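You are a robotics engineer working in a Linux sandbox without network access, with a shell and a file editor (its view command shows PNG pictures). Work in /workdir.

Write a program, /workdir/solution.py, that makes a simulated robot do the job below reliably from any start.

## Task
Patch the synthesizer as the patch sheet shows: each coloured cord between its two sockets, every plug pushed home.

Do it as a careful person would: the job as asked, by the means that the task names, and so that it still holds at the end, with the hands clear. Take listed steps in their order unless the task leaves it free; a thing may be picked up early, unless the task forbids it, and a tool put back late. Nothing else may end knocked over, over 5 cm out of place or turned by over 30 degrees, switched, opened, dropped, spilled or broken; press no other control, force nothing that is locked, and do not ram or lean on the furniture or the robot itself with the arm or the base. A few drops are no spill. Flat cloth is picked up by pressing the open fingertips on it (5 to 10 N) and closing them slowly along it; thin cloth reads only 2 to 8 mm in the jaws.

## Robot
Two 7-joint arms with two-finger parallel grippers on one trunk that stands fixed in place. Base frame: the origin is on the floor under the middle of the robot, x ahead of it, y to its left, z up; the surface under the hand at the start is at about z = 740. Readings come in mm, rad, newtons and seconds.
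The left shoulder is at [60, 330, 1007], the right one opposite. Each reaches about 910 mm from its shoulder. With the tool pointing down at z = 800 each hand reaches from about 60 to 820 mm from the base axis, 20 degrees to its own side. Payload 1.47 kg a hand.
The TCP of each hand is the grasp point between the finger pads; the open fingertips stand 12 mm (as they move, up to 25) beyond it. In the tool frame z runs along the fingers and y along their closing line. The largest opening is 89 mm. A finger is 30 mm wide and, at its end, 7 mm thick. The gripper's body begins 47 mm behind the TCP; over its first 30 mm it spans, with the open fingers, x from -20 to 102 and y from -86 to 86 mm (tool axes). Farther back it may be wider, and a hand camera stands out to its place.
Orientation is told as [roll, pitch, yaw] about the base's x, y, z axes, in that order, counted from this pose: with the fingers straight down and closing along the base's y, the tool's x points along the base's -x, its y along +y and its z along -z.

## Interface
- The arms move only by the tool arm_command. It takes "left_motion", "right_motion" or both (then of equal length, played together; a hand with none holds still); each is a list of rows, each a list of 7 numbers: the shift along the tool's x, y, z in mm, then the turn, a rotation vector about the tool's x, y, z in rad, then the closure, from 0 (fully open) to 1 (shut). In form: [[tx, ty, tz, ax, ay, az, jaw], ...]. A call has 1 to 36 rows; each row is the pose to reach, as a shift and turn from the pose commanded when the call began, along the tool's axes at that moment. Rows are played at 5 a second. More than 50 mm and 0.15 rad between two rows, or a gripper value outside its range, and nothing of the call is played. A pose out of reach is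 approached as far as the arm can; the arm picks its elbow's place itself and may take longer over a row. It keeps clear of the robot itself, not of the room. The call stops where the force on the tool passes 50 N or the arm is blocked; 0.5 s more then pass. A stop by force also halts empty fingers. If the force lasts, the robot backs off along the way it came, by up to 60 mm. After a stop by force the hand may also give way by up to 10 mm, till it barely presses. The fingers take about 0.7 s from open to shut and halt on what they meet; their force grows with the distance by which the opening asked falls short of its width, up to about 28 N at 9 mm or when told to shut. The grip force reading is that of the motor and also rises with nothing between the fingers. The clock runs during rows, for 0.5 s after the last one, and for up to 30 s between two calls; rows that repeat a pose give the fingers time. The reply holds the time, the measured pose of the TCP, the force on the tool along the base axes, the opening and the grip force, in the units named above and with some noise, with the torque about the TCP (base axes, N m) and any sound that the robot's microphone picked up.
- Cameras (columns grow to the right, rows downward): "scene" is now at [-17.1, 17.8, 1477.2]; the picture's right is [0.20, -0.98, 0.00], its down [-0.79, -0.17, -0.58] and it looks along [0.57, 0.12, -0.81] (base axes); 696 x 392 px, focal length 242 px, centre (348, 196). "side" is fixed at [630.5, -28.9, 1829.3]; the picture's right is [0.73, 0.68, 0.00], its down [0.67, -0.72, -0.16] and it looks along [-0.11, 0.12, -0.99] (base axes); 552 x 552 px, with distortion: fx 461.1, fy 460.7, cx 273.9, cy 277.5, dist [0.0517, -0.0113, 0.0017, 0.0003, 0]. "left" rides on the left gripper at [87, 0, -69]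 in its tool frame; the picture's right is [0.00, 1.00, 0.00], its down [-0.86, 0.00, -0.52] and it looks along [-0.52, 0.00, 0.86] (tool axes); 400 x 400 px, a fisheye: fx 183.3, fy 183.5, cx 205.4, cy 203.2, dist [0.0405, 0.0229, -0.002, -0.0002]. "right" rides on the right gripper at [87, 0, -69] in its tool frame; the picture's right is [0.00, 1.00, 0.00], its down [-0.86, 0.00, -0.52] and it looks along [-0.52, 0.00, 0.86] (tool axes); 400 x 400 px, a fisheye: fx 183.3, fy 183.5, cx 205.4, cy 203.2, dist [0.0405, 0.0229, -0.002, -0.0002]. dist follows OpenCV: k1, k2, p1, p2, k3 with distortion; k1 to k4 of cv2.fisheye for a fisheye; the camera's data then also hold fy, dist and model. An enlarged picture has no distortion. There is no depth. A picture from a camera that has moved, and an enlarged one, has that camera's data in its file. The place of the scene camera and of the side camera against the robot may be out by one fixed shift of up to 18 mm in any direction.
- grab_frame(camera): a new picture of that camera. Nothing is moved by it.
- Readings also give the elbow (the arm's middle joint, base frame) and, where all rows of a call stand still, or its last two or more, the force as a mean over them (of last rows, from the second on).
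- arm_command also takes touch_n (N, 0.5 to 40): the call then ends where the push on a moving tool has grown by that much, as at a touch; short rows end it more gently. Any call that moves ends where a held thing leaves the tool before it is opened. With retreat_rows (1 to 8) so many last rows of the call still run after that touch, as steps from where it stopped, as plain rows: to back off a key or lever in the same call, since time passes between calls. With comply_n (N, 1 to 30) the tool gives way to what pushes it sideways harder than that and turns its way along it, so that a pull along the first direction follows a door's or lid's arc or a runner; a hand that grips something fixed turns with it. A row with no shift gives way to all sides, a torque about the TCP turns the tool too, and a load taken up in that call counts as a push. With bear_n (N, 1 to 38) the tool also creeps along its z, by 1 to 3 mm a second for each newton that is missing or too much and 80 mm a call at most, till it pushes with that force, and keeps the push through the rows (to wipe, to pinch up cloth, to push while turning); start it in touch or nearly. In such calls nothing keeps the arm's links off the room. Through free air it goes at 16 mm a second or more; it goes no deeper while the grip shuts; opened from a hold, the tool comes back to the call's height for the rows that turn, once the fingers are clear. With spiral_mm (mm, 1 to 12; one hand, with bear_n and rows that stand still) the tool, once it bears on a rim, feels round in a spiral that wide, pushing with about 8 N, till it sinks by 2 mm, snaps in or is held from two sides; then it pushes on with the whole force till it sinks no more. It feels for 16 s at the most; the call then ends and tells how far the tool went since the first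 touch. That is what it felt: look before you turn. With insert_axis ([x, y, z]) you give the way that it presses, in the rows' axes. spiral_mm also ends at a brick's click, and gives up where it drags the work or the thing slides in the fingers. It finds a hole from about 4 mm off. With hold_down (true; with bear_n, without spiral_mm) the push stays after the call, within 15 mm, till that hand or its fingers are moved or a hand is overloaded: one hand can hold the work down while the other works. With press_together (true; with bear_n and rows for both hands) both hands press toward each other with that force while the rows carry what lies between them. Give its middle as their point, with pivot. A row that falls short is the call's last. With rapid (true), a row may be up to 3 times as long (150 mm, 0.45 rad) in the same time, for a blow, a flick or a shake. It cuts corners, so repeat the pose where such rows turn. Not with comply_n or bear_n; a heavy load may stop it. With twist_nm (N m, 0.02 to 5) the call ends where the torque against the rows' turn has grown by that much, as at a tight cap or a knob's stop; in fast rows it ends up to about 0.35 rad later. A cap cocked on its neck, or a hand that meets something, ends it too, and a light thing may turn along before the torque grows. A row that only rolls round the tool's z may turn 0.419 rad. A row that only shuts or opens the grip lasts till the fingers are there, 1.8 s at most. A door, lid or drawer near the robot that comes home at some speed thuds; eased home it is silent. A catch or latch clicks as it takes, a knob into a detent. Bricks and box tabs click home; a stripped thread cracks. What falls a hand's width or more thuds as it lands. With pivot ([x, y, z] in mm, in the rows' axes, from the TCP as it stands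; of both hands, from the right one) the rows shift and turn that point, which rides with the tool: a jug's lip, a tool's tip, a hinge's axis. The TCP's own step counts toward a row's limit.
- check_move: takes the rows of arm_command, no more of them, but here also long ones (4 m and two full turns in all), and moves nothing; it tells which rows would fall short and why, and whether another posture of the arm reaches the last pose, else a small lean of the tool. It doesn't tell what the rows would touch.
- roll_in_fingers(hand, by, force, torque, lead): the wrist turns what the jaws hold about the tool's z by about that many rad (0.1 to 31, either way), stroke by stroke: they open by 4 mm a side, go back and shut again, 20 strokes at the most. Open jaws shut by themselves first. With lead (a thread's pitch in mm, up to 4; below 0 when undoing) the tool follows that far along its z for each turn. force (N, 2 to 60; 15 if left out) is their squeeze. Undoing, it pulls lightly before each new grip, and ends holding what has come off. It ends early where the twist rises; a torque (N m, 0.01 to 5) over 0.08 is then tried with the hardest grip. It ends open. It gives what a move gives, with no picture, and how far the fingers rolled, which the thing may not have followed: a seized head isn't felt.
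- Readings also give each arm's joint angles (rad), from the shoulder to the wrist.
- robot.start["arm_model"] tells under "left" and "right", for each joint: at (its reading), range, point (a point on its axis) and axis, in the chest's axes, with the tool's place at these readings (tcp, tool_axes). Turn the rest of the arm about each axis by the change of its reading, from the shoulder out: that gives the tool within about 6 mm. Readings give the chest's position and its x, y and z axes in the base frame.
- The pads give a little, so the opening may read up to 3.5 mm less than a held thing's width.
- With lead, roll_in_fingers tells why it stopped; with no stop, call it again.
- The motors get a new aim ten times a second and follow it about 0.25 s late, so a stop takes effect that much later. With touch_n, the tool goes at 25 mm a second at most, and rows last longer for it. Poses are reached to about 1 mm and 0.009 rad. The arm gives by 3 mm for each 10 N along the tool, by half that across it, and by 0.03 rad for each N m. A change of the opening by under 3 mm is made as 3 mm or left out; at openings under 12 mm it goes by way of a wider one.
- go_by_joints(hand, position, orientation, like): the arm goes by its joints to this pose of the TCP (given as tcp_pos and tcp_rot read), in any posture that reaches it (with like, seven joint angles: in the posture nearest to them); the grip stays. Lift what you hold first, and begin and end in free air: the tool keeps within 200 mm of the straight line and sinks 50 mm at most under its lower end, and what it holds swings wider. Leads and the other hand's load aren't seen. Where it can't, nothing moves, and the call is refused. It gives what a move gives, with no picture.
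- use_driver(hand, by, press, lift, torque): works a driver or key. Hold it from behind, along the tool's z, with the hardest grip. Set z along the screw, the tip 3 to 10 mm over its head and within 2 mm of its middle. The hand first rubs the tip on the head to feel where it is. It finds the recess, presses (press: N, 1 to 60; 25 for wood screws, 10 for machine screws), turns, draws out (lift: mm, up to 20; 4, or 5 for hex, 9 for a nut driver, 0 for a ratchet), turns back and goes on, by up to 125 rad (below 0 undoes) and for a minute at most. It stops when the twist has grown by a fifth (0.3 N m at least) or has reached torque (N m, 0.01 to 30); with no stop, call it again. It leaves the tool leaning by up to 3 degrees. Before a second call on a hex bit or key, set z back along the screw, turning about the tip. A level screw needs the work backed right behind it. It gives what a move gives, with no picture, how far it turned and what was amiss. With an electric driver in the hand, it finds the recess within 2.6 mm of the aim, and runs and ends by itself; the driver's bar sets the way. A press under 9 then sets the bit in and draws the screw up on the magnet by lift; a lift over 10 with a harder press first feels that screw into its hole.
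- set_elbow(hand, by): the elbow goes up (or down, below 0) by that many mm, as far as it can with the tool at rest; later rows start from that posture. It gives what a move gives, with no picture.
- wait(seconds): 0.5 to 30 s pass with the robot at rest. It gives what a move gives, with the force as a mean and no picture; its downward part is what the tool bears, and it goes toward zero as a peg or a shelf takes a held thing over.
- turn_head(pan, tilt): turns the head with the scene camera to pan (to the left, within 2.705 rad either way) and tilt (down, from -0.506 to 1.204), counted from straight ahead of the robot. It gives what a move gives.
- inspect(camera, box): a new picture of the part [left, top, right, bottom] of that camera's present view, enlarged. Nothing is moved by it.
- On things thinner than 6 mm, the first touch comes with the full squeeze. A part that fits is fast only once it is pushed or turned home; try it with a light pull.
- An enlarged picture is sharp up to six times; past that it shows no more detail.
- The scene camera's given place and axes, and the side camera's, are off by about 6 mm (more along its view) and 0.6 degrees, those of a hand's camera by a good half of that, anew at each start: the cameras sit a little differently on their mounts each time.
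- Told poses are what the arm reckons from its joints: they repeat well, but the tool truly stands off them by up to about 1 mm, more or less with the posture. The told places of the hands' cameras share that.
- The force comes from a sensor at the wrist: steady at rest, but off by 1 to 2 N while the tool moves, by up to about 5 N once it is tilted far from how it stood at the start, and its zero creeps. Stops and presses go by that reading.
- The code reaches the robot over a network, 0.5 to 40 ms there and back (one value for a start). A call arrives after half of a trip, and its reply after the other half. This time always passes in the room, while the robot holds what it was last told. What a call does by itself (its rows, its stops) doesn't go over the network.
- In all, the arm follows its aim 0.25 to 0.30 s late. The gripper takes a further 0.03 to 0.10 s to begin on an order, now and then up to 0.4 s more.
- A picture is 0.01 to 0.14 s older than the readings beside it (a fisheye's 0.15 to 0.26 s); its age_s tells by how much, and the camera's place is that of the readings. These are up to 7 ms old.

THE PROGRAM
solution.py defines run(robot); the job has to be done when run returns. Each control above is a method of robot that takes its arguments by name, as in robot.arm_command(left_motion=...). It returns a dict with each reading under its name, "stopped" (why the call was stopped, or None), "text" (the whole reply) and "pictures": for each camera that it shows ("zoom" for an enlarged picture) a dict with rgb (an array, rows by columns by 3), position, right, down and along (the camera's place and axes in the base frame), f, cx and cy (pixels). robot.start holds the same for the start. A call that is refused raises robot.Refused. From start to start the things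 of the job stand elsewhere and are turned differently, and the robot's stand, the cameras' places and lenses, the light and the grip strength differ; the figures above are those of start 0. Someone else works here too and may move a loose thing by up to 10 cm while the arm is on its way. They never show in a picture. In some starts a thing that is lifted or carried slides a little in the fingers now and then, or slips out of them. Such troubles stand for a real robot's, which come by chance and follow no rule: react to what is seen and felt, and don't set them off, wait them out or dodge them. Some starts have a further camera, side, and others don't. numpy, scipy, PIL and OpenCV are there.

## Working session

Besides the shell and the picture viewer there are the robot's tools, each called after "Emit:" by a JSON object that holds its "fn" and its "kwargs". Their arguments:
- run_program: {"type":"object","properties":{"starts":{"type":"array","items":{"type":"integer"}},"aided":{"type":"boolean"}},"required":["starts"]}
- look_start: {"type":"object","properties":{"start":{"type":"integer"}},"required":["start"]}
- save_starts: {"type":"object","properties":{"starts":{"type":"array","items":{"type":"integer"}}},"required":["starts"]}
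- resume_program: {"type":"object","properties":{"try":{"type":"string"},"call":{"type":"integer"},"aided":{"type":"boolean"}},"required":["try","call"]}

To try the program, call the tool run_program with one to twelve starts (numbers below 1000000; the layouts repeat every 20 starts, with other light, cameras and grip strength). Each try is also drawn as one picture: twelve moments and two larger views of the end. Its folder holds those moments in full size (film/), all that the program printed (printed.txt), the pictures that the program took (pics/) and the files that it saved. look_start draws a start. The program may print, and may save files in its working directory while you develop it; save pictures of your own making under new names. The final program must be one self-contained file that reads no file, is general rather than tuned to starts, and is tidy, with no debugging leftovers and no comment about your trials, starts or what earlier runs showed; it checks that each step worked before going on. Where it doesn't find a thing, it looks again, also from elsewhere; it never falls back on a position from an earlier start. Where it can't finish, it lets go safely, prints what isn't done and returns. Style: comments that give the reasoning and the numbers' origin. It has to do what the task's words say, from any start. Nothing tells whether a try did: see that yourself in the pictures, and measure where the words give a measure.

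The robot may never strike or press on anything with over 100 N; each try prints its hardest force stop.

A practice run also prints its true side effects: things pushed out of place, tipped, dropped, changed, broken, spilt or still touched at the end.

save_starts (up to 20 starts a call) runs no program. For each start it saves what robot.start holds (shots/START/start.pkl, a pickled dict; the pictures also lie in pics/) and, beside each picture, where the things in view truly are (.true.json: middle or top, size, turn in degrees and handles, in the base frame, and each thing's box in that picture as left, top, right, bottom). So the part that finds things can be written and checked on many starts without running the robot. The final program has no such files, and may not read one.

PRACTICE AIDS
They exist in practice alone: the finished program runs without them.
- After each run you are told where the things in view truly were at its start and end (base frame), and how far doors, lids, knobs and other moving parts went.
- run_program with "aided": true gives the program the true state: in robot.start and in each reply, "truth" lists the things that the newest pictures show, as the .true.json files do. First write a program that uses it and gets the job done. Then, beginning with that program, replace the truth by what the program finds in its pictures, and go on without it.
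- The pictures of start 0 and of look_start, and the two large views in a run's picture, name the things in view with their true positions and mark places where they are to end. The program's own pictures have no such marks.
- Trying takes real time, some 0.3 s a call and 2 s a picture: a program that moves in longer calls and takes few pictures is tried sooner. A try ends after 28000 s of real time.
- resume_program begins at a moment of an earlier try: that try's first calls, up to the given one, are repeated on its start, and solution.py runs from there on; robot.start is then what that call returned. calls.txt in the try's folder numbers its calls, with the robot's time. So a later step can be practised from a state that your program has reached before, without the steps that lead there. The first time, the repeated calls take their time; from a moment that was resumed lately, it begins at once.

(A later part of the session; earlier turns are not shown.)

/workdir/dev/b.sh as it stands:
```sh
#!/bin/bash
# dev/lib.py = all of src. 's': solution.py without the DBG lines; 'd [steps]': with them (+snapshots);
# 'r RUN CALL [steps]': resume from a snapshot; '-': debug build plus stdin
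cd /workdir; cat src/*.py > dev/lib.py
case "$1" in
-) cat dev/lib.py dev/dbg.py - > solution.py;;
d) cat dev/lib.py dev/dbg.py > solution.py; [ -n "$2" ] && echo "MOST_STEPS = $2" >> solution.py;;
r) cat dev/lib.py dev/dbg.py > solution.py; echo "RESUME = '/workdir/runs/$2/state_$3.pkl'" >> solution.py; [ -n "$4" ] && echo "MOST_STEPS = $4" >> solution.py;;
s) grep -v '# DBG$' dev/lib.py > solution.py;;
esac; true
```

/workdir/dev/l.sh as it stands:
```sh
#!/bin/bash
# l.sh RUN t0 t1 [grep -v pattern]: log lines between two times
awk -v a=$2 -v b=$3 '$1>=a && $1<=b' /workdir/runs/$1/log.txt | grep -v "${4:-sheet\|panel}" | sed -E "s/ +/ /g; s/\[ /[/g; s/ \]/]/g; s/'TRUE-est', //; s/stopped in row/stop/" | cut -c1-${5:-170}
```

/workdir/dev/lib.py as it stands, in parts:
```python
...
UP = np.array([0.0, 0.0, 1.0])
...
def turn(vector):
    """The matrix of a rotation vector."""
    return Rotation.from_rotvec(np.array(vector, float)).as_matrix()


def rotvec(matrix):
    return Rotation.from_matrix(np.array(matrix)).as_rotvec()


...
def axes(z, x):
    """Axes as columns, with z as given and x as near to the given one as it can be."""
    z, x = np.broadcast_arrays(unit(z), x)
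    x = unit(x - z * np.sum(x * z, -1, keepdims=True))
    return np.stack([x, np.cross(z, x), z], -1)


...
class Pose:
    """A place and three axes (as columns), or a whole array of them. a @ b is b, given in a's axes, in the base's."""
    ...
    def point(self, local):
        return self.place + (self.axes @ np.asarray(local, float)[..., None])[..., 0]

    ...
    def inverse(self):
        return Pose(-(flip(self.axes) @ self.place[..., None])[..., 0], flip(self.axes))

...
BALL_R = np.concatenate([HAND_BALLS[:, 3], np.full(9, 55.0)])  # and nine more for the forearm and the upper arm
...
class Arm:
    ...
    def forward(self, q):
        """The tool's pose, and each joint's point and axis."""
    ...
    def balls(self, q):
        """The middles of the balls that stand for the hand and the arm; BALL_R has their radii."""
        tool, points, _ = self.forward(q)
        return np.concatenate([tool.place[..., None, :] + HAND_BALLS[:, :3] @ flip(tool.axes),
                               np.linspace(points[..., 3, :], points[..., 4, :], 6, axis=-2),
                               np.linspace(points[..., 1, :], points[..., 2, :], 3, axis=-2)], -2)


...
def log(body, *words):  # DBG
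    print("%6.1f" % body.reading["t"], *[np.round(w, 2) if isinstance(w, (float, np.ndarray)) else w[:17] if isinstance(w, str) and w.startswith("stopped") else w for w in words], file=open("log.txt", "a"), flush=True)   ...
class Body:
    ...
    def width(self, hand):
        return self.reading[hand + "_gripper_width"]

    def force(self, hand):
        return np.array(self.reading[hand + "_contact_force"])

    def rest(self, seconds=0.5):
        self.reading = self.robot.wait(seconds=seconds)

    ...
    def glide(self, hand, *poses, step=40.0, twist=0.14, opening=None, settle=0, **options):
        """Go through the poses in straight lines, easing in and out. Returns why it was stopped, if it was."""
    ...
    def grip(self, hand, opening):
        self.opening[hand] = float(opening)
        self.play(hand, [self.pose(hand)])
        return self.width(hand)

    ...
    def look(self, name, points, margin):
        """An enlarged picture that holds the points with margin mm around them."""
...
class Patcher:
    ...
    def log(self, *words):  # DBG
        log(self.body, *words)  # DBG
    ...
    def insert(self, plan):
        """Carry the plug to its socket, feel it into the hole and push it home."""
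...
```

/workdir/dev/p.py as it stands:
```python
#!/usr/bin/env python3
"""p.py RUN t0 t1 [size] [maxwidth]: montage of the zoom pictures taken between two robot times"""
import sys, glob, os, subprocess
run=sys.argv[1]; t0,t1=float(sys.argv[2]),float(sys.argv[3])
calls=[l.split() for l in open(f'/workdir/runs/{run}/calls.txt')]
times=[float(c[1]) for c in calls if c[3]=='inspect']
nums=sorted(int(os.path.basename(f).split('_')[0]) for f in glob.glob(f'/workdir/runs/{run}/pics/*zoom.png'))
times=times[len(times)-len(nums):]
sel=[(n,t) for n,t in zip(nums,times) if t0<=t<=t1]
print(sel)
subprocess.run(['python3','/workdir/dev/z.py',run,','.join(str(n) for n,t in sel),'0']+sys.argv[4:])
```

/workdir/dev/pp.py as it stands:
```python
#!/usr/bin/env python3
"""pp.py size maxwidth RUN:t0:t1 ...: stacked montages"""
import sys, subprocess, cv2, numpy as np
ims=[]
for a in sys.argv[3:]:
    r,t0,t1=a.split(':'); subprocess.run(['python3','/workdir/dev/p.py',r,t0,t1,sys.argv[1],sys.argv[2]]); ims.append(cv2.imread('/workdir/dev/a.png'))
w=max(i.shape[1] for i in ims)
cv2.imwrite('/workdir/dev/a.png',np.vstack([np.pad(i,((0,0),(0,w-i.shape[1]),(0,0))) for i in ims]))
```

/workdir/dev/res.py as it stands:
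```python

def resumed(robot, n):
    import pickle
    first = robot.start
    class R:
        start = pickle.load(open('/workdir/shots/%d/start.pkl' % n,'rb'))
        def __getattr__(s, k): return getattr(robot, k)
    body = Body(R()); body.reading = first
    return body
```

Emit:
{"fn": "run_program", "kwargs": {"starts": [3,6], "aided": true}}

```text
start 3: the program ran to its end; ended at 248 s after 154 calls; force stops 0; side effects: none; picture: runs/021_start3/film.png
truly, at the start (base frame, mm): white patch cord middle [671.0, -218.0, 743.0]; white patch plug middle [572.0, -184.0, 747.0], turned -98.0 degrees; white patch plug middle [566.0, -224.0, 747.0], turned -98.0 degrees; red patch cord middle [820.0, 281.0, 743.0]; red patch plug middle [723.0, 321.0, 747.0], turned -101.0 degrees; red patch plug middle [715.0, 282.0, 747.0], turned -101.0 degrees; yellow patch cord middle [647.0, -320.0, 743.0]; yellow patch plug middle [542.0, -328.0, 747.0], turned -60.0 degrees; yellow patch plug middle [562.0, -362.0, 747.0], turned -60.0 degrees; blue patch cord middle [677.0, 246.0, 743.0]; blue patch plug middle [576.0, 274.0, 747.0], turned -94.0 degrees; blue patch plug middle [573.0, 234.0, 747.0], turned -94.0 degrees; green patch cord middle [607.0, 413.0, 743.0]; green patch plug middle [503.0, 421.0, 747.0], turned -83.0 degrees; green patch plug middle [508.0, 381.0, 747.0], turned -83.0 degrees; orange patch cord middle [775.0, -292.0, 743.0]
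truly, at the end (base frame, mm): white patch cord middle [671.0, -218.0, 743.0]; white patch plug middle [572.0, -184.0, 747.0], turned -98.0 degrees; white patch plug middle [566.0, -224.0, 747.0], turned -98.0 degrees; red patch cord middle [820.0, 281.0, 743.0]; red patch plug middle [723.0, 321.0, 747.0], turned -101.0 degrees; red patch plug middle [715.0, 282.0, 747.0], turned -101.0 degrees; yellow patch cord middle [647.0, -320.0, 743.0]; yellow patch plug middle [542.0, -328.0, 747.0], turned -60.0 degrees; yellow patch plug middle [562.0, -362.0, 747.0], turned -60.0 degrees; blue patch cord middle [545.0, -19.0, 799.0]; blue patch plug middle [458.0, 47.0, 747.0], turned 18.0 degrees; blue patch plug middle [592.0, 36.0, 795.0], turned 54.0 degrees; green patch cord middle [607.0, 413.0, 743.0]; green patch plug middle [503.0, 421.0, 747.0], turned -83.0 degrees; green patch plug middle [508.0, 381.0, 747.0], turned -83.0 degrees; orange patch cord middle [775.0, -292.0, 743.0]
Trying again: the left hand did not get where it was sent (it fell short)
Trying again: the blue plug did not go home
open: {'white': [(0, 0), (0, 1)], 'red': [(0, 2), (1, 1)], 'orange': [(1, 4), (1, 5)], 'yellow': [(0, 4), (2, 1)], 'green': [(0, 5), (2, 3)], 'blue': [(0, 3)], 'purple': [(1, 0), (1, 3)]}

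start 6: the program ran to its end; ended at 260 s after 172 calls; force stops 0; side effects: none; picture: runs/021_start6/film.png
truly, at the start (base frame, mm): white patch cord middle [662.0, -374.0, 743.0]; white patch plug middle [565.0, -336.0, 747.0], turned -100.0 degrees; white patch plug middle [558.0, -375.0, 747.0], turned -100.0 degrees; red patch cord middle [554.0, 204.0, 744.0]; red patch plug middle [458.0, 157.0, 747.0], turned -56.0 degrees; red patch plug middle [484.0, 130.0, 747.0], turned -55.0 degrees; yellow patch cord middle [636.0, -615.0, 743.0]; yellow patch plug middle [561.0, -542.0, 747.0], turned -124.0 degrees; yellow patch plug middle [539.0, -575.0, 747.0], turned -124.0 degrees; blue patch cord middle [675.0, 43.0, 743.0]; blue patch plug middle [586.0, 97.0, 747.0], turned -110.0 degrees; blue patch plug middle [572.0, 60.0, 747.0], turned -110.0 degrees; green patch cord middle [546.0, 242.0, 745.0]; green patch plug middle [479.0, 320.0, 747.0], turned -124.0 degrees; green patch plug middle [438.0, 268.0, 747.0], turned -112.0 degrees; orange patch cord middle [734.0, -393.0, 745.0]
truly, at the end (base frame, mm): white patch cord middle [620.0, 62.0, 783.0]; white patch plug middle [639.0, 84.0, 749.0], turned -125.0 degrees; white patch plug middle [629.0, -18.0, 795.0], turned 92.0 degrees; red patch cord middle [420.0, 124.0, 752.0]; red patch plug middle [453.0, -21.0, 747.0], turned -170.0 degrees; red patch plug middle [342.0, 188.0, 747.0], turned 18.0 degrees; yellow patch cord middle [636.0, -615.0, 743.0]; yellow patch plug middle [561.0, -542.0, 747.0], turned -124.0 degrees; yellow patch plug middle [539.0, -575.0, 747.0], turned -124.0 degrees; blue patch cord middle [676.0, 38.0, 743.0]; blue patch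 plug middle [588.0, 92.0, 747.0], turned -113.0 degrees; blue patch plug middle [572.0, 58.0, 747.0], turned -110.0 degrees; green patch cord middle [462.0, 192.0, 747.0]; green patch plug middle [449.0, 292.0, 747.0], turned 2.0 degrees; green patch plug middle [410.0, 277.0, 748.0], turned 38.0 degrees; orange patch cord middle [733.0, -392.0, 743.0]
Trying again: the left arm found no way (it found no way there; nothing moved)
Trying again: the white plug did not go home
open: {'white': [(0, 1)], 'red': [(0, 2), (1, 1)], 'orange': [(1, 4), (1, 5)], 'yellow': [(0, 4), (2, 1)], 'green': [(0, 5), (2, 3)], 'blue': [(0, 3), (2, 2)], 'purple': [(1, 0), (1, 3)]}
```

```bash
cd /workdir; dev/l.sh 021_start3 25 260 "track\|panel\|sheet\|scan" 330; dev/l.sh 021_start6 25 260 "track\|panel\|sheet\|scan\|nudge" 200
```

```text
 29.1 ---- call 22
 29.1 standing 
 29.1 PLAN blue (2, 2) left c4.3 f1
 43.6 examine [573.32 234.18 747.64] [-1. 0.08 0.01] 1.0 moved [-1.88 -0.27 0.64] ([-0.3, -0.2, -0.6], -94.0, 90)
 43.6 plan (2, 2) c3.2 [0. -0. -1.] [380. 75. 1020.] 150.0 -0.45 0.0 80.0 30.0
 48.8 down stop 7 [0.2 0.52 -0.4] [0.3 0. 0.2]
 49.8 pinch 6.4 [0.3 0. -0.1]
 57.1 offered 6.4 [0.3 0.4 -0.6] [0.21 0.65 -0.14 1.8 1.09 2.32 -2.01]
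 61.5 offer seen [0.94 -1.94 0.63] [0. -0. 1.] 0.95 ([0.3, 0.3, 0.8], 119.0, 35)
 64.7 grip 13.2 [0.2 0.3 0.1] [0.3 0.2 -0.5]
 76.9 hover 13.6 [-0.1 0.1 0.] [0.56 0.68 0.06 1.31 -0.04 1.15 -0.77]
 78.8 ring [-0.19 -0.32 0.]
 80.2 aligned [0. 0.1 0.] ([0.4, -0.4, 0.5], 54.0, 0)
 82.8 feel 0 0 None 10.28 [0.3 -0.5 0.7]
 84.0 nudge 4.0 11.78 [-0.7 -1.1 2.8]
 85.2 nudge 4.0 15.08 [-0.2 -1.7 3.8]
 86.4 nudge 4.0 18.28 [-0.7 -1. 5.1]
 87.6 note right [-2.2 -2.1 9.2] []
 87.6 nudge 4.0 19.48 [-2.2 -2.2 9.2]
 88.8 note right [-2.2 -2.7 12.8] []
 88.8 nudge 4.0 20.48 [-2.2 -2.8 12.8]
 90.0 note right [-1.3 -1. 10.9] []
 90.0 nudge 4.0 24.97 [-1.3 -1.1 10.9]
 91.2 note right [0.1 0.1 12.4] []
 91.2 nudge 4.0 27.57 [0.1 0. 12.4]
 92.3 note right [-0.1 0.2 13.3] ['heard: snap']
 92.3 nudge 4.0 30.47 [-0.1 0.1 13.3]
 93.7 nudge -5.32 30.47 [4.1 2.8 4.9]
 93.7 in 30.47 [4.1 2.9 4.9] ([0.5, -0.8, 0.0], 54.0, 1)
 99.2 ---- call 65
 99.2 standing b22:1.00/-0.2/0.96R
 99.2 PLAN blue (0, 3) left c3.2 f1
 106.6 examine [421.54 -41.84 747.37] [-1. -0.04 0.02] 1.0 moved [0.11 -1.49 0.37] ([-0.5, -0.2, -0.4], 92.0, 90)
 106.6 plan (0, 3) c5.4 [0.1 0. -1.] [422.82 36.27 860.] 180.0 2.69 0.0 20.0 60.0
 111.3 down stop 7 [0.54 0.6 -0.17] [-0.1 -0.1 0.4]
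 112.3 pinch 6.4 [0.1 -0.2 0.1]
 115.5 offered 6.4 [0.2 -0.4 -0.2] [1.38 0.92 -0.26 1.54 -0.75 1.8 1.97]
 120.4 offer seen [-0.07 0.15 0.66] [-0.01 0.01 1.] 1.0 ([0.6, 0.7, 0.4], -168.0, 34)
 123.7 grip 13.6 [-0.3 0.3 -0.1] [0.2 -0.5 -0.3]
 127.6 short left [6.15 13.38 -49.6] [1.14 0.99 0.36 1.04 -1.14 2.39 1.86] [0. -0.1 0.] None 2.9] left joints allow a turn about the tool's z of: [4.887, -0.175] chest position: [-0.1, -0.1, 1006.8] chest axes: [[1.0, 0.0, 0.0], [0.0, 1.0, 0.0], [0.0, 0.0, 1.0]] head pan, tilt: [0.002, 0.901]
 127.6 TROUBLE the left hand did not get where it was sent (it fell short)
 145.8 ---- call 91
 145.8 standing b22:1.00/-0.1/0.97R
 145.8 PLAN blue (0, 3) left c9.6 f1
 153.1 examine [424.13 56.96 747.24] [-0.97 0.24 0.] 1.0 moved [-0.65 -1.19 0.24] ([-0.1, 0.0, -0.2], 77.0, 90)
 153.1 plan (0, 3) c6.2 [0.1 -0.02 -1.] [432.97 94.38 860.] 125.62 0.45 0.0 0.0 60.0
 157.8 down stop 7 [-0.12 0.35 -0.17] [0.1 -0.3 0.1]
 158.8 pinch 6.4 [0. -0.2 0.2]
 162.6 offered 6.4 [0. -0.1 -0.4] [0.02 0.66 -0.05 1.96 1.04 1.71 -2.16]
 168.5 offer seen [-0.67 -1.38 0.08] [-0. -0. 1.] 1.0 ([1.1, -0.2, 0.9], -4.0, 34)
 171.8 grip 13.2 [0.1 0.3 0.5] [-0.6 0.1 -0.3]
 184.0 hover 13.2 [-0.4 -0.1 -0.1] [0.58 0.81 -0.2 1.02 0.15 1.32 0.41]
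 186.8 ring [-0.34 -0.4 0.]
 188.4 aligned [-0.2 0.2 -0.3] ([0.6, 0.1, 0.2], -135.0, 0)
 191.0 feel 0 0 None 9.67 [-0.6 0.3 1.1]
 192.2 nudge 4.0 10.97 [-1.7 -1. 4.4]
 193.4 note right [-2.8 -1.2 7.7] []
 193.4 nudge 4.0 12.47 [-2.6 -1.4 8.]
 194.6 nudge 4.0 17.07 [-1.4 -0.2 6.5]
 195.8 note right [-1.2 0.1 9.8] []
 195.8 nudge 4.0 17.97 [-1. -0.1 10.1]
 196.9 note right [-2.7 -1.2 13.5] []
 196.9 nudge 4.0 18.67 [-2.5 -1.4 13.8]
 198.2 note right [-3.1 -1.8 17.8] []
 198.2 nudge 4.0 19.57 [-2.9 -2. 18.1]
 199.3 note right [-3. -1.4 19.6] []
 199.3 nudge 2.95 20.16 [-2.8 -1.6 19.9]
 200.5 note right [-0.7 0.1 20.5] []
 200.5 nudge 2.05 20.15 [-0.5 -0.1 20.8]
 201.7 note right [0.7 0.6 18.5] []
 201.7 nudge 1.6 23.25 [0.9 0.4 18.8]
 202.9 note right [-1.6 -0.9 18.5] []
 202.9 nudge 2.6 26.56 [-1.4 -1.1 18.8]
 204.1 note right [-1.8 -0.2 21.9] []
 204.1 nudge 2.6 26.75 [-1.6 -0.4 22.2]
 205.3 note right [0.5 0.4 21.1] []
 205.3 nudge 0.9 26.85 [0.7 0.2 21.4]
 206.5 note right [-2.9 -0.9 24.] []
 206.5 nudge 1.3 27.15 [-2.7 -1.1 24.3]
 207.7 note right [-1.1 -0.5 22.7] []
 207.7 nudge 0.0 27.25 [-0.9 -0.7 23.]
 208.9 note right [-0.9 0.6 23.4] []
 208.9 nudge 0.5 27.25 [-0.7 0.4 23.7]
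 210.1 note right [4.2 1.6 17.3] []
 210.1 nudge -4 27.24 [4.4 1.4 17.6]
 211.2 note right [2.3 1.8 13.5] []
 211.2 nudge -4 27.25 [2.5 1.6 13.8]
 212.4 note right [3.3 1.9 9.1] []
 212.4 nudge -4 27.26 [3.5 1.7 9.4]
 213.6 nudge -4 27.26 [4.4 2.4 4.5]
 214.8 nudge -4 27.27 [2.1 1.8 0.9]
 216.0 nudge -4 27.27 [5.4 3.3 -4.5]
 217.2 note right [2.4 1.5 -7.8] []
 217.2 nudge -4 27.17 [2.6 1.3 -7.5]
 218.4 note right [2.7 2. -12.] []
 218.4 nudge -4 27.07 [2.9 1.8 -11.7]
 219.6 note right [2.6 1.4 -15.3] []
 219.6 nudge -4 26.07 [2.8 1.2 -15.]
 220.8 nudge -4 8.37 [-2.9 -2.4 -1.8]
 222.0 nudge -4 1.77 [2.7 -0.8 1.4]
 223.2 nudge -4 0.07 [0.2 -0.4 0.4]
 224.4 nudge -4 -3.83 [-0.1 -0.2 0.2]
 226.0 TROUBLE the blue plug did not go home
 29.6 ---- call 22
 29.6 standing 
 29.6 PLAN red (1, 1) left c5.4 f1
 43.7 examine [483.84 130.73 745.33] [-0.82 -0.58 0.02] 1.0 moved [-2.41 -0.83 -1.67] ([0.2, -0.7, 1.7], -55.0, 90)
 43.7 plan (1, 1) c6.7 [0.08 0.06 -1.] [380. 75. 1020.] 150.0 3.59 0.0 0.0 30.0
 48.8 down stop 7 [0.41 -0.05 0.23] [0.2 0. 0.5]
 49.9 pinch 6.5 [-0.1 -0.4 0.2]
 56.4 offered 6.5 [1.8 -6.2 2.6] [1.02 0.87 0.23 1.52 -1.09 2.58 1.99]
 60.6 offer seen [-0.92 -1.92 1.86] [0.01 0.03 1.] 0.89 ([0.8, 0.0, 1.8], 3.0, 35)
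 63.8 grip 13.5 [1. 0.4 0.3] [0.4 -6.6 3.1]
 66.1 TROUBLE the left arm found no way (it found no way there; nothing moved)
 86.9 ---- call 54
 86.9 standing 
 86.9 PLAN white (0, 0) right c4.7 f1
 98.5 examine [557.99 -374.66 747.42] [-0.98 0.19 -0.01] 0.97 moved [2.06 0.14 0.42] ([0.0, -0.3, -0.4], -100.0, 90)
 98.5 plan (0, 0) c10.6 [-0.1 0.02 -1.] [380. 75. 1020.] -120.0 2.69 0.15 -60.0 30.0
 103.3 down stop 7 [0.2 0.36 -0.97] [-0.3 0.4 0.7]
 104.2 pinch 6.5 [-0.4 0.1 0.3]
 111.1 offered 6.5 [0.1 0. -0.2] [0.37 0.31 0.03 1.88 1.09 1.61 -1.69]
 115.3 offer seen [-0.33 0.69 2.82] [0. -0.01 1.] 0.96 ([-0.1, 1.5, 2.4], 27.0, 35)
 118.5 grip 13.2 [-1.3 -0.9 -0.2] [2. -0.1 -0.5]
 130.0 hover 13.2 [0.3 -0.1 -0.2] [0.45 0.65 0.1 1.41 0.02 0.96 -0.53]
 132.1 ring [-0.07 0.24 -0.01]
 133.4 aligned [0.1 -0.2 -0.2] ([0.5, -0.9, 1.6], 92.0, 4)
 135.5 feel 0 0 stop 8 1.96 [0.2 -0.2 0.2]
 147.7 feel -3.5 0 None 10.06 [0.4 -0.3 -0.1]
 153.6 note left [-1.7 1.1 10.9] []
 154.7 note left [-2.5 1. 14.9] []
 155.8 note left [-0.8 -0.5 16.2] []
 157.0 note left [-1. 0.5 15.2] []
 158.1 note left [-0.2 -0.2 16.6] []
 159.3 note left [-1.4 0.7 19.3] ['heard: snap']
 160.6 note left [7. -4. 7.2] []
 160.6 in 31.8 [7. -4. 7.2] ([-0.6, 0.5, 0.0], 92.0, 1)
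 166.0 ---- call 109
 166.0 standing w00:1.00/1.0/0.26
 166.0 PLAN white (0, 1) left c3.3 f1
 172.7 examine [544.53 176.73 746.27] [-0.36 0.93 -0.11] 0.99 moved [-3.19 -1.92 -0.73] ([-0.5, 0.3, 0.7], 162.0, 85)
 172.7 plan (0, 1) c7.6 [-0.04 0.09 -1.] [600.85 149.41 860.] 100.0 3.59 -0.15 -40.0 60.0
 177.2 down stop 7 [0.44 -0.4 0.33] [0.8 -0.6 0.]
 178.3 pinch 6.5 [0.8 -0.7 -0.5]
 182.5 offered 6.5 [0.3 -5.2 3.3] [1.24 0.84 -0.49 2. -1.48 1.3 2.24]
 188.1 offer seen [-1.42 -2.93 1.69] [-0. -0.01 1.] 0.95 ([1.9, -0.4, 1.6], -144.0, 34)
 191.2 grip 13.5 [0. -0.1 0.6] [0.2 -4.8 3.7]
 203.6 hover 13.5 [0. 0.2 0.2] [0.56 0.7 -0.28 1.22 0.31 1.34 0.96]
 206.3 ring [0.59 -0.46 -0.08]
 207.7 aligned [0. 0.2 0.5] ([0.7, -0.8, 1.7], 80.0, 2)
 210.0 feel 0 0 stop 9 3.41 [-0.3 0. 0.8]
 216.9 note right [-2. -0.4 8.2] []
 218.0 note right [-2.1 -0.8 11.7] []
 219.2 note right [-2.2 -1.1 15.4] []
 220.3 note right [-2.3 -0.6 19.] []
 221.4 note right [1.1 0.6 16.1] []
 222.6 note right [-3.2 -0.4 19.8] []
 223.7 note right [-2.7 -0.7 22.2] []
 224.8 note right [-1. -0.4 23.1] []
 226.0 note right [0.9 0.9 23.5] []
 227.1 note right [-1.7 -0.7 24.5] []
 228.3 note right [0.9 0.9 23.7] []
 229.4 note right [3.4 1. 17.7] []
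 230.6 note right [2.4 1.4 13.1] []
 231.7 note right [5.8 2.8 7.1] []
 235.1 note right [4.5 2. -7.1] []
 236.3 note right [3.5 1.3 -10.9] []
 237.4 note right [3.1 1.4 -14.6] []
 238.5 note right [-4.7 -2.9 -7.3] []
 244.6 TROUBLE the white plug did not go home
```

```bash
cd /workdir/dev && cat > /tmp/t.py <<'E'
import sys; sys.path.insert(0,'/workdir/dev')
from t19 import *
A=arms['left']; print(A.low,A.high)
for q in ([1.14,0.99,0.36,1.04,-1.14,2.39,1.86],[1.38,0.92,-0.26,1.54,-0.75,1.8,1.97],[1.02,0.87,0.23,1.52,-1.09,2.58,1.99],[0.5,0.58,-0.73,1.84,0.6,2.48,-2.45],[0.64,0.74,-0.69,1.6,1.08,2.5,-2.09],[0.21,0.65,-0.14,1.8,1.09,2.32,-2.01],[1.24,0.84,-0.49,2.,-1.48,1.3,2.24]):
    b=A.balls(np.array(q)); d=np.linalg.norm(b[:9,None]-b[None,12:],axis=-1)-BALL_R[:9,None]-BALL_R[12:]
    t=A.forward(np.array(q))[0]
    print(q,[(divmod(int(i),9),round(d.ravel()[i])) for i in np.argsort(d.ravel())[:3]], t.place.round(), t.z.round(2), b[12].round(), b[17].round())
E
python3 /tmp/t.py; cd ..; grep -n "12[3-9]\.. s" runs/021_start3/calls.txt; ls runs/021_start3/film; python3 dev/pp.py 400 1500 021_start3:120:130 021_start6:60:70
```

```text
[-3.05 -2.02 -3.05 -0.05 -3.05 -1.66 -3.05] [3.05 2.06 3.05 3.16 3.05 3.11 3.05]
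[1.14, 0.99, 0.36, 1.04, -1.14, 2.39, 1.86] [((5, 4), 35), ((5, 5), 43), ((4, 4), 60)] [359. -71. 968.] [ 0.41  0.9  -0.14] [ 157.   75. 1127.] [ 213. -264. 1058.]
[1.38, 0.92, -0.26, 1.54, -0.75, 1.8, 1.97] [((5, 5), 43), ((5, 4), 68), ((4, 5), 86)] [402.  19. 840.] [ 0.43  0.89 -0.14] [ 123.   74. 1144.] [ 260. -174.  936.]
[1.02, 0.87, 0.23, 1.52, -1.09, 2.58, 1.99] [((5, 4), 21), ((5, 3), 37), ((4, 3), 37)] [363.  60. 994.] [0.2  0.91 0.35] [ 184.  105. 1157.] [ 268. -178.  966.]
[0.5, 0.58, -0.73, 1.84, 0.6, 2.48, -2.45] [((5, 4), 22), ((7, 3), 35), ((5, 3), 38)] [332. 243. 999.] [-0.86 -0.5   0.01] [ 246.  268. 1231.] [ 542.  373. 1074.]
[0.64, 0.74, -0.69, 1.6, 1.08, 2.5, -2.09] [((5, 4), 27), ((5, 5), 43), ((5, 3), 46)] [391.  99. 999.] [-0.86 -0.51  0.  ] [ 262.  221. 1196.] [ 587.  253. 1067.]
[0.21, 0.65, -0.14, 1.8, 1.09, 2.32, -2.01] [((5, 4), 39), ((5, 5), 43), ((3, 4), 64)] [381.  91. 996.] [-0.76 -0.6   0.25] [ 275.  292. 1209.] [555. 282. 996.]
[1.24, 0.84, -0.49, 2.0, -1.48, 1.3, 2.24] [((5, 5), 43), ((4, 5), 87), ((8, 5), 90)] [581. 146. 841.] [0.79 0.61 0.07] [ 164.  102. 1168.] [365.  14. 894.]
81:81 123.7 s arm_command
82:82 124.9 s arm_command
83:83 127.6 s arm_command
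84:84 127.6 s inspect
85:85 128.4 s arm_command
00_0s.png
01_15s.png
02_32s.png
03_54s.png
04_72s.png
05_90s.png
06_112s.png
07_133s.png
08_158s.png
09_187s.png
10_220s.png
11_248s.png
[(98, 120.4), (104, 127.6)]
[(50, 60.6), (57, 66.1)]
```

View /workdir/dev/a.png

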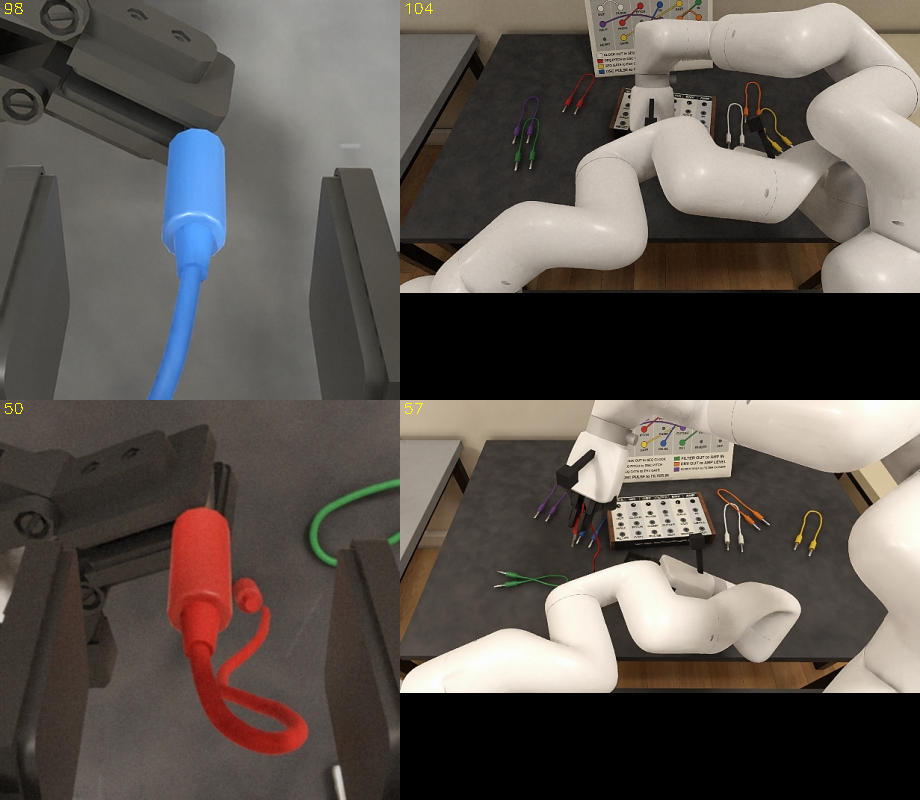

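```bash
cd /workdir && grep -n " 18[89]\.. s\| 19[01]\.. s" runs/021_start3/calls.txt | cut -d: -f2 | tr '\n' ';'; (cat dev/res.py; cat <<'E'

def run(robot):
    body = resumed(robot, 3)
    hand = "right"; body.opening[hand] = 0.0
    def wrench(): return np.array([body.reading.get(hand + "_mean force", body.force(hand)), body.reading[hand + "_moment"]])
    ws = []
    for i in range(4):
        body.rest(); ws.append(wrench())
    print(np.array(ws).reshape(4, 6), [k for k in body.reading if hand in k])
    zero = np.mean(ws, 0)
    top = body.pose(hand)
    tip = top.inverse().point(top.place + 51 * top.z)
    def depth(): return top.place[2] - body.pose(hand).place[2] - 7
    body.glide(hand, top + -17 * UP, step=2, touch_n=3)
    def nudge(down, g):
        pose = body.pose(hand); f, m = wrench() - zero
        pivot = pose.point(tip) + max(depth(), 0) / 2 * UP
        m = m - np.cross(pivot - pose.place, f) / 1000
        R = turn(g * m * [1, 1, 0])
        body.glide(hand, Pose(pivot + R @ (pose.place - pivot) + 0.35 * f * [1, 1, 0] - down * UP, R @ pose.axes), step=5, settle=2)
        f, m = wrench() - zero; m = m - np.cross(pivot - body.pose(hand).place, f) / 1000
        print("%4.1f %5.1f" % (down, depth()), f.round(1), m[:2].round(2), (1000 * rotvec(body.pose(hand).axes @ top.axes.T))[:2].round(0), "snap" * ("snap" in body.reading["text"]))
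    for g in (0.05, 0.1):
        for i in range(14):
            nudge(np.clip(0.5 * (24 - (wrench() - zero)[0, 2]), 0, 4), g)
            if "snap" in body.reading["text"]: break
        for i in range(16):
            nudge(-4, g)
            if depth() < 9: break
E
) | dev/b.sh -
```

```text
116 188.4 s arm_command;117 191.0 s arm_command;
```

Emit:
{"fn": "resume_program", "kwargs": {"try": "021_start3", "call": 116}}

```text
start 3: the program ran to its end; ended at 249 s after 50 calls; force stops 0; side effects: pat blue lead a is still touched; pat blue lead is still touched; picture: runs/022_start3/film.png
truly, at the start (base frame, mm): white patch cord middle [671.0, -218.0, 743.0]; white patch plug middle [572.0, -184.0, 747.0], turned -98.0 degrees; white patch plug middle [566.0, -224.0, 747.0], turned -98.0 degrees; red patch cord middle [820.0, 281.0, 743.0]; red patch plug middle [723.0, 321.0, 747.0], turned -101.0 degrees; red patch plug middle [715.0, 282.0, 747.0], turned -101.0 degrees; yellow patch cord middle [647.0, -320.0, 743.0]; yellow patch plug middle [542.0, -328.0, 747.0], turned -60.0 degrees; yellow patch plug middle [562.0, -362.0, 747.0], turned -60.0 degrees; blue patch cord middle [677.0, 246.0, 743.0]; blue patch plug middle [576.0, 274.0, 747.0], turned -94.0 degrees; blue patch plug middle [573.0, 234.0, 747.0], turned -94.0 degrees; green patch cord middle [607.0, 413.0, 743.0]; green patch plug middle [503.0, 421.0, 747.0], turned -83.0 degrees; green patch plug middle [508.0, 381.0, 747.0], turned -83.0 degrees; orange patch cord middle [775.0, -292.0, 743.0]
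truly, at the end (base frame, mm): white patch cord middle [671.0, -218.0, 743.0]; white patch plug middle [572.0, -184.0, 747.0], turned -98.0 degrees; white patch plug middle [566.0, -224.0, 747.0], turned -98.0 degrees; red patch cord middle [820.0, 281.0, 743.0]; red patch plug middle [723.0, 321.0, 747.0], turned -101.0 degrees; red patch plug middle [715.0, 282.0, 747.0], turned -101.0 degrees; yellow patch cord middle [647.0, -320.0, 743.0]; yellow patch plug middle [542.0, -328.0, 747.0], turned -60.0 degrees; yellow patch plug middle [562.0, -362.0, 747.0], turned -60.0 degrees; blue patch cord middle [648.0, -16.0, 846.0]; blue patch plug middle [668.0, -23.0, 823.0], turned -131.0 degrees; blue patch plug middle [592.0, 36.0, 795.0], turned 54.0 degrees; green patch cord middle [607.0, 413.0, 743.0]; green patch plug middle [503.0, 421.0, 747.0], turned -83.0 degrees; green patch plug middle [508.0, 381.0, 747.0], turned -83.0 degrees; orange patch cord middle [775.0, -292.0, 743.0]
', 'right_mean force', 'right_moment', 'right_gripper_width', 'right_finger_force', 'right_joint angles', 'right_elbow']
 4.0  10.8 [-1.9 -0.7  4.2] [-0.02  0.02] [-0.  1.] 
 4.0  12.3 [-1.9 -1.3  7.6] [0.03 0.  ] [ 2. -2.] 
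 4.0  16.7 [-1.  -0.1  6.2] [0.04 0.02] [ 4. -4.] 
 4.0  18.0 [-1.3 -0.6  9.4] [0.06 0.04] [ 4. -7.] 
 4.0  18.8 [-3.  -1.5 13.5] [-0.02  0.04] [ 7. -6.] 
 4.0  19.4 [-3.2 -1.9 17.6] [0.03 0.07] [ 9. -9.] 
 3.2  19.9 [-2.7 -1.3 20.1] [0.01 0.1 ] [ 11. -13.] 
 1.9  20.2 [-2.4 -1.5 22. ] [0.05 0.03] [ 18. -11.] 
 1.0  20.3 [-0.1  0.1 21.1] [0.01 0.01] [ 20. -16.] 
 1.5  20.3 [-1.1 -0.4 23.6] [-0.03  0.01] [ 21. -13.] 
 0.2  20.3 [-1.1 -0.5 23.6] [-0.01 -0.01] [ 21. -13.] 
 0.2  23.9 [ 1.8  1.1 18.8] [-0.04 -0.02] [ 21. -14.] 
 2.6  26.2 [ 1.   0.7 19.8] [-0.02 -0.03] [ 21. -14.] 
 2.1  26.8 [-0.7 -1.  21.8] [-0.   -0.02] [ 20. -13.] 
-4.0  26.8 [ 2.6  1.6 17. ] [-0.08 -0.01] [ 20. -14.] 
-4.0  26.9 [ 2.7  1.2 12.5] [ 0.07 -0.04] [ 12. -18.] 
-4.0  26.9 [3.6 1.9 7.6] [ 0.08 -0.08] [ 11. -15.] 
-4.0  26.9 [4.  1.7 3.1] [-0.01 -0.  ] [14. -9.] 
-4.0  26.9 [ 2.9  2.2 -1. ] [-0.05 -0.08] [14. -4.] 
-4.0  26.8 [ 3.   2.  -5.1] [ 0.11 -0.08] [ 7. -6.] 
-4.0  26.8 [ 3.5  1.6 -9.4] [-0.03 -0.  ] [12. -2.] 
-4.0  26.8 [  4.    2.4 -14. ] [ 0.04 -0.02] [9. 0.] 
-4.0  23.4 [  2.2   0.9 -17.5] [-0.02  0.15] [5. 5.] 
-4.0   0.1 [-0.7 -0.8  0.4] [ 0.12 -0.  ] [ 18. -13.] 
 4.0   0.3 [-0.6 -1.2  8. ] [0.03 0.06] [30. -8.] 
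 4.0   0.3 [-1.8 -1.6 12.8] [0.01 0.08] [32. -8.] 
 4.0   0.8 [-1.3 -1.8 16.9] [0.06 0.09] [34.  1.] 
 3.6   0.8 [-0.3 -1.3 19.7] [0.07 0.17] [46.  6.] 
 2.2   1.2 [ 0.5 -1.  21.5] [0.03 0.16] [56. 20.] 
 1.2   1.5 [ 1.3 -0.6 22.5] [0.03 0.14] [65. 38.] 
 0.7   1.9 [ 1.5 -0.6 23.1] [0.06 0.18] [63. 48.] 
 0.4   2.0 [ 3.2 -0.8 22.9] [0.03 0.2 ] [72. 66.] 
 0.6   2.7 [ 2.8 -0.1 23.1] [0.08 0.21] [74. 92.] 
 0.4   3.6 [ 3.2  0.3 22.9] [0.04 0.21] [ 83. 111.] 
 0.6  12.3 [ 1.4 -1.8 16.3] [-0.09  0.07] [ 77. 146.] 
 3.9  12.3 [-1.2 -2.6 20.8] [-0.08  0.02] [ 78. 148.] 
 1.6  12.3 [-0.9 -1.4 21.7] [-0.04 -0.03] [ 73. 151.] 
 1.2  12.3 [ 1.  -1.  22.6] [-0.    0.12] [ 70. 146.] 
-4.0  12.4 [ 0.7  0.2 19.3] [ 0.   -0.08] [ 66. 155.] 
-4.0  12.4 [ 2.5  1.6 12.8] [0.07 0.04] [ 69. 153.] 
-4.0  12.4 [1.2 0.2 9.9] [-0.03 -0.08] [ 69. 158.] 
-4.0  12.4 [2.2 1.3 3.9] [0.05 0.  ] [ 69. 157.] 
-4.0  12.4 [1.9 1.8 1.5] [ 0.02 -0.03] [ 67. 157.] 
-4.0  10.4 [2.4 0.8 0.1] [ 0.04 -0.03] [ 70. 162.] 
-4.0   8.0 [-0.1 -0.1 -0.2] [ 0.04 -0.05] [ 70. 162.]
```

```bash
cd /workdir && (cat dev/res.py; cat <<'E'

def run(robot):
    body = resumed(robot, 3)
    hand = "right"; body.opening[hand] = 0.0
    body.rest(); zero = body.force(hand)
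    top = body.pose(hand)
    def depth(): return top.place[2] - body.pose(hand).place[2] - 7
    def true(): return min((t for t in body.reading["truth"] if t["name"] == "blue patch plug"), key=lambda t: np.linalg.norm(t["centre"] - top.place))["centre"][2]
    body.glide(hand, top + -17 * UP, step=2, touch_n=3)
    def nudge(down):
        f = body.force(hand) - zero
        body.glide(hand, body.pose(hand) + (0.35 * f * [1, 1, 0] - down * UP), step=5, settle=2)
        print("%4.1f %5.1f" % (down, depth()), (body.force(hand) - zero).round(1), body.width(hand), true(), "snap" * ("snap" in body.reading["text"]))
    for i in range(7):
        nudge(np.clip(0.5 * (22 - (body.force(hand) - zero)[2]), 0, 4))
    stuck = body.pose(hand)
    body.glide(hand, body.pose(hand) + 0.6 * (body.force(hand) - zero), settle=2); print(body.force(hand) - zero)
    body.grip(hand, 22)
    body.glide(hand, stuck + 25 * UP, step=10, settle=2)
    print(body.grip(hand, 0), body.force(hand) - zero, depth())
    body.look(hand, body.pose(hand).point([0, 0, 30]), 25)
    for i in range(16):
        nudge(np.clip(0.5 * (45 - (body.force(hand) - zero)[2]), 0, 4))
        if "snap" in body.reading["text"]: break
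    body.look(hand, body.pose(hand).point([0, 0, 30]), 25)
    body.glide(hand, body.pose(hand) + 0.6 * (body.force(hand) - zero), settle=2); print(body.force(hand) - zero)
    body.grip(hand, 22)
    body.glide(hand, body.pose(hand) + -22 * UP, step=10, settle=2)
    print(body.grip(hand, 0), body.force(hand) - zero, depth())
    for i in range(12):
        nudge(-4)
        if depth() < 9: break
E
) | dev/b.sh -
```

```text
(no output)
```

Emit:
{"fn": "resume_program", "kwargs": {"try": "021_start3", "call": 116, "aided": true}}

```text
start 3: the program ran to its end; ended at 240 s after 42 calls; force stops 0; side effects: pat blue lead a is still touched; pat blue lead is still touched; picture: runs/023_start3/film.png
truly, at the start (base frame, mm): white patch cord middle [671.0, -218.0, 743.0]; white patch plug middle [572.0, -184.0, 747.0], turned -98.0 degrees; white patch plug middle [566.0, -224.0, 747.0], turned -98.0 degrees; red patch cord middle [820.0, 281.0, 743.0]; red patch plug middle [723.0, 321.0, 747.0], turned -101.0 degrees; red patch plug middle [715.0, 282.0, 747.0], turned -101.0 degrees; yellow patch cord middle [647.0, -320.0, 743.0]; yellow patch plug middle [542.0, -328.0, 747.0], turned -60.0 degrees; yellow patch plug middle [562.0, -362.0, 747.0], turned -60.0 degrees; blue patch cord middle [677.0, 246.0, 743.0]; blue patch plug middle [576.0, 274.0, 747.0], turned -94.0 degrees; blue patch plug middle [573.0, 234.0, 747.0], turned -94.0 degrees; green patch cord middle [607.0, 413.0, 743.0]; green patch plug middle [503.0, 421.0, 747.0], turned -83.0 degrees; green patch plug middle [508.0, 381.0, 747.0], turned -83.0 degrees; orange patch cord middle [775.0, -292.0, 743.0]
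truly, at the end (base frame, mm): white patch cord middle [671.0, -218.0, 743.0]; white patch plug middle [572.0, -184.0, 747.0], turned -98.0 degrees; white patch plug middle [566.0, -224.0, 747.0], turned -98.0 degrees; red patch cord middle [820.0, 281.0, 743.0]; red patch plug middle [723.0, 321.0, 747.0], turned -101.0 degrees; red patch plug middle [715.0, 282.0, 747.0], turned -101.0 degrees; yellow patch cord middle [647.0, -320.0, 743.0]; yellow patch plug middle [542.0, -328.0, 747.0], turned -60.0 degrees; yellow patch plug middle [562.0, -362.0, 747.0], turned -60.0 degrees; blue patch cord middle [639.0, -9.0, 849.0]; blue patch plug middle [661.0, -20.0, 825.0], turned -133.0 degrees; blue patch plug middle [592.0, 36.0, 795.0], turned 54.0 degrees; green patch cord middle [607.0, 413.0, 743.0]; green patch plug middle [503.0, 421.0, 747.0], turned -83.0 degrees; green patch plug middle [508.0, 381.0, 747.0], turned -83.0 degrees; orange patch cord middle [775.0, -292.0, 743.0]
 4.0  10.9 [-1.8 -0.8  3.6] 13.2 814.0 
 4.0  12.0 [-2.1 -1.2  7.6] 13.2 813.0 
 4.0  16.5 [-1.1 -0.2  6.2] 13.2 809.0 
 4.0  18.0 [-1.4 -0.6  8.9] 13.2 807.0 
 4.0  18.5 [-3.  -1.6 13.1] 13.2 807.0 
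 4.0  19.5 [-2.7 -0.9 17.1] 13.2 806.0 
 2.5  19.8 [-2.2 -1.2 18.4] 13.2 806.0 
[8.2 3.7 2.6]
7.6 [0.5 2.4 1.3] -1.0
 4.0  -1.0 [-2.1  0.8  6.1] 7.6 806.0 
 4.0  -0.9 [-1.3  0.1 10.9] 7.6 806.0 
 4.0  -0.9 [-4.3 -1.  15.8] 7.6 806.0 
 4.0  -0.7 [-2.7 -1.3 19.6] 7.6 805.0 
 4.0  -0.2 [-2.5 -0.8 22.5] 7.6 805.0 
 4.0   6.1 [ 0.1 -0.1 19.1] 7.6 799.0 
 4.0   6.3 [-1.9 -1.1 24.6] 7.6 799.0 
 4.0   6.6 [-1.8 -0.5 27.3] 7.6 798.0 
 4.0   6.9 [-4.9 -2.4 33. ] 7.6 798.0 
 4.0   7.6 [-3.1 -1.4 35.4] 8.0 797.0 
 4.0   7.8 [-3.7 -1.  40. ] 8.0 797.0 
 2.5   7.9 [-3.4 -0.6  3.3] 8.0 797.0 
 4.0   7.9 [-3.7 -1.1  7.3] 8.0 797.0 
 4.0   7.9 [-3.8 -1.5 10.2] 8.0 797.0 
 4.0   8.0 [-2.  -0.4 14.1] 8.0 797.0 
 4.0   8.0 [-4.5 -1.6 19.1] 8.0 797.0 
[10.1  4.6  2.1]
13.6 [1.  3.  0.9] 34.10000000000002
-4.0  34.1 [ 3.6  3.6 -4.2] 13.6 797.0 
-4.0  33.1 [ -2.9  -0.9 -11.8] 13.6 798.0 
-4.0  32.3 [  4.    2.6 -18.5] 13.6 799.0 
-4.0  28.5 [ -0.3   0.5 -16.7] 13.6 803.0 
-4.0  12.3 [ 2.1 -0.9  0.1] 13.6 819.0 
-4.0   9.7 [ 2.1 -1.5 -0.4] 13.6 822.0 
-4.0   6.5 [ 0.1 -0.1 -0.1] 13.6 825.0
```

```bash
cd /workdir && ls runs/023_start3/pics | tail -5; python3 dev/pp.py 380 1500 021_start3:183:190 023_start3:189:250;
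```

```text
160_zoom.json
160_zoom.png
179_zoom.json
179_zoom.png
[(139, 184.1), (142, 186.9)]
[(160, 205.8), (179, 225.3)]
```

View /workdir/dev/a.png

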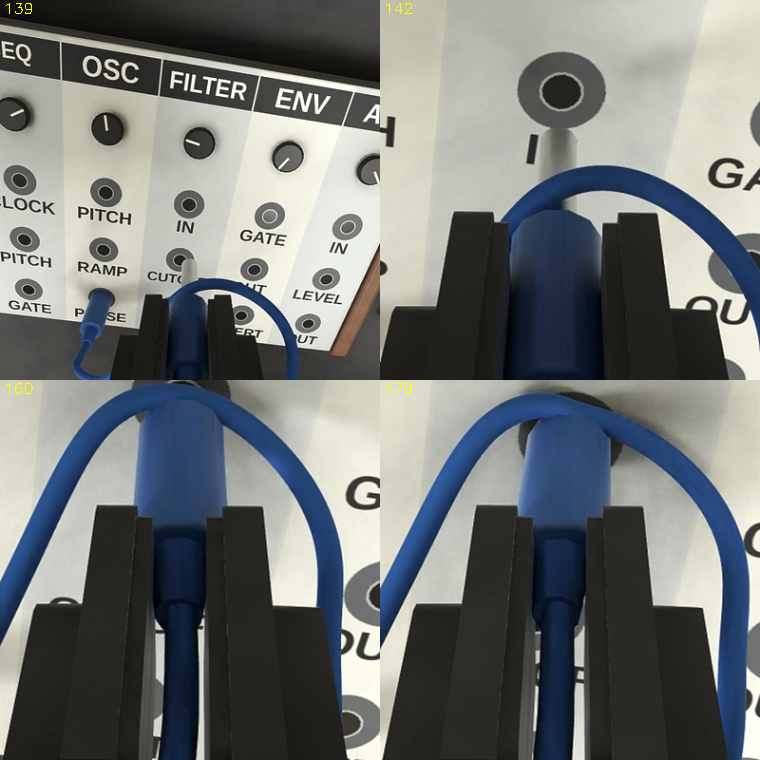

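```bash
cd /workdir && cat > dev/ins.py <<'E'
#!/usr/bin/env python3
"""ins.py size KEY RUN...: the last picture before each log line with KEY, marked with the outcome"""
import sys, glob, os, cv2, numpy as np, re
W=int(sys.argv[1]); key=sys.argv[2]; ims=[]
for run in sys.argv[3:]:
    calls=[l.split() for l in open(f'/workdir/runs/{run}/calls.txt')]
    times=[float(c[1]) for c in calls if c[3]=='inspect']
    fs=sorted(glob.glob(f'/workdir/runs/{run}/pics/*zoom.png'),key=lambda f:int(os.path.basename(f).split('_')[0]))
    times=np.array(times[len(times)-len(fs):])
    L=open(f'/workdir/runs/{run}/log.txt').read().split('\n')
    for i,l in enumerate(L):
        w=l.split()
        if len(w)>1 and w[1]=='PLAN': name=w[2][0]+''.join(re.findall(r'\d',w[3]+w[4]))
        if len(w)>1 and w[1]==key:
            t=float(w[0]); rest=[]
            for m in L[i+1:]:
                if 'PLAN' in m: break
                rest.append(m)
            ok='snap' in ' '.join(rest)
            if os.environ.get('BAD') and ok: continue
            im=cv2.imread(fs[np.flatnonzero(times<=t+0.25)[-1]]); im=cv2.resize(im,(W,W),interpolation=cv2.INTER_AREA)
            cv2.putText(im,'%s %s %d'%(run.split('start')[1],name,t),(2,12),0,0.42,(0,255,0) if ok else (0,0,255),1); ims.append(im)
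n=1500//W; ims+=[np.zeros_like(ims[0])]*(-len(ims)%n)
cv2.imwrite('/workdir/dev/a.png',np.vstack([np.hstack(ims[i:i+n]) for i in range(0,len(ims),n)]))
E
python3 dev/ins.py 150 aligned 016_start1 016_start2 016_start7 016_start0 016_start5
```

```text
(no output)
```

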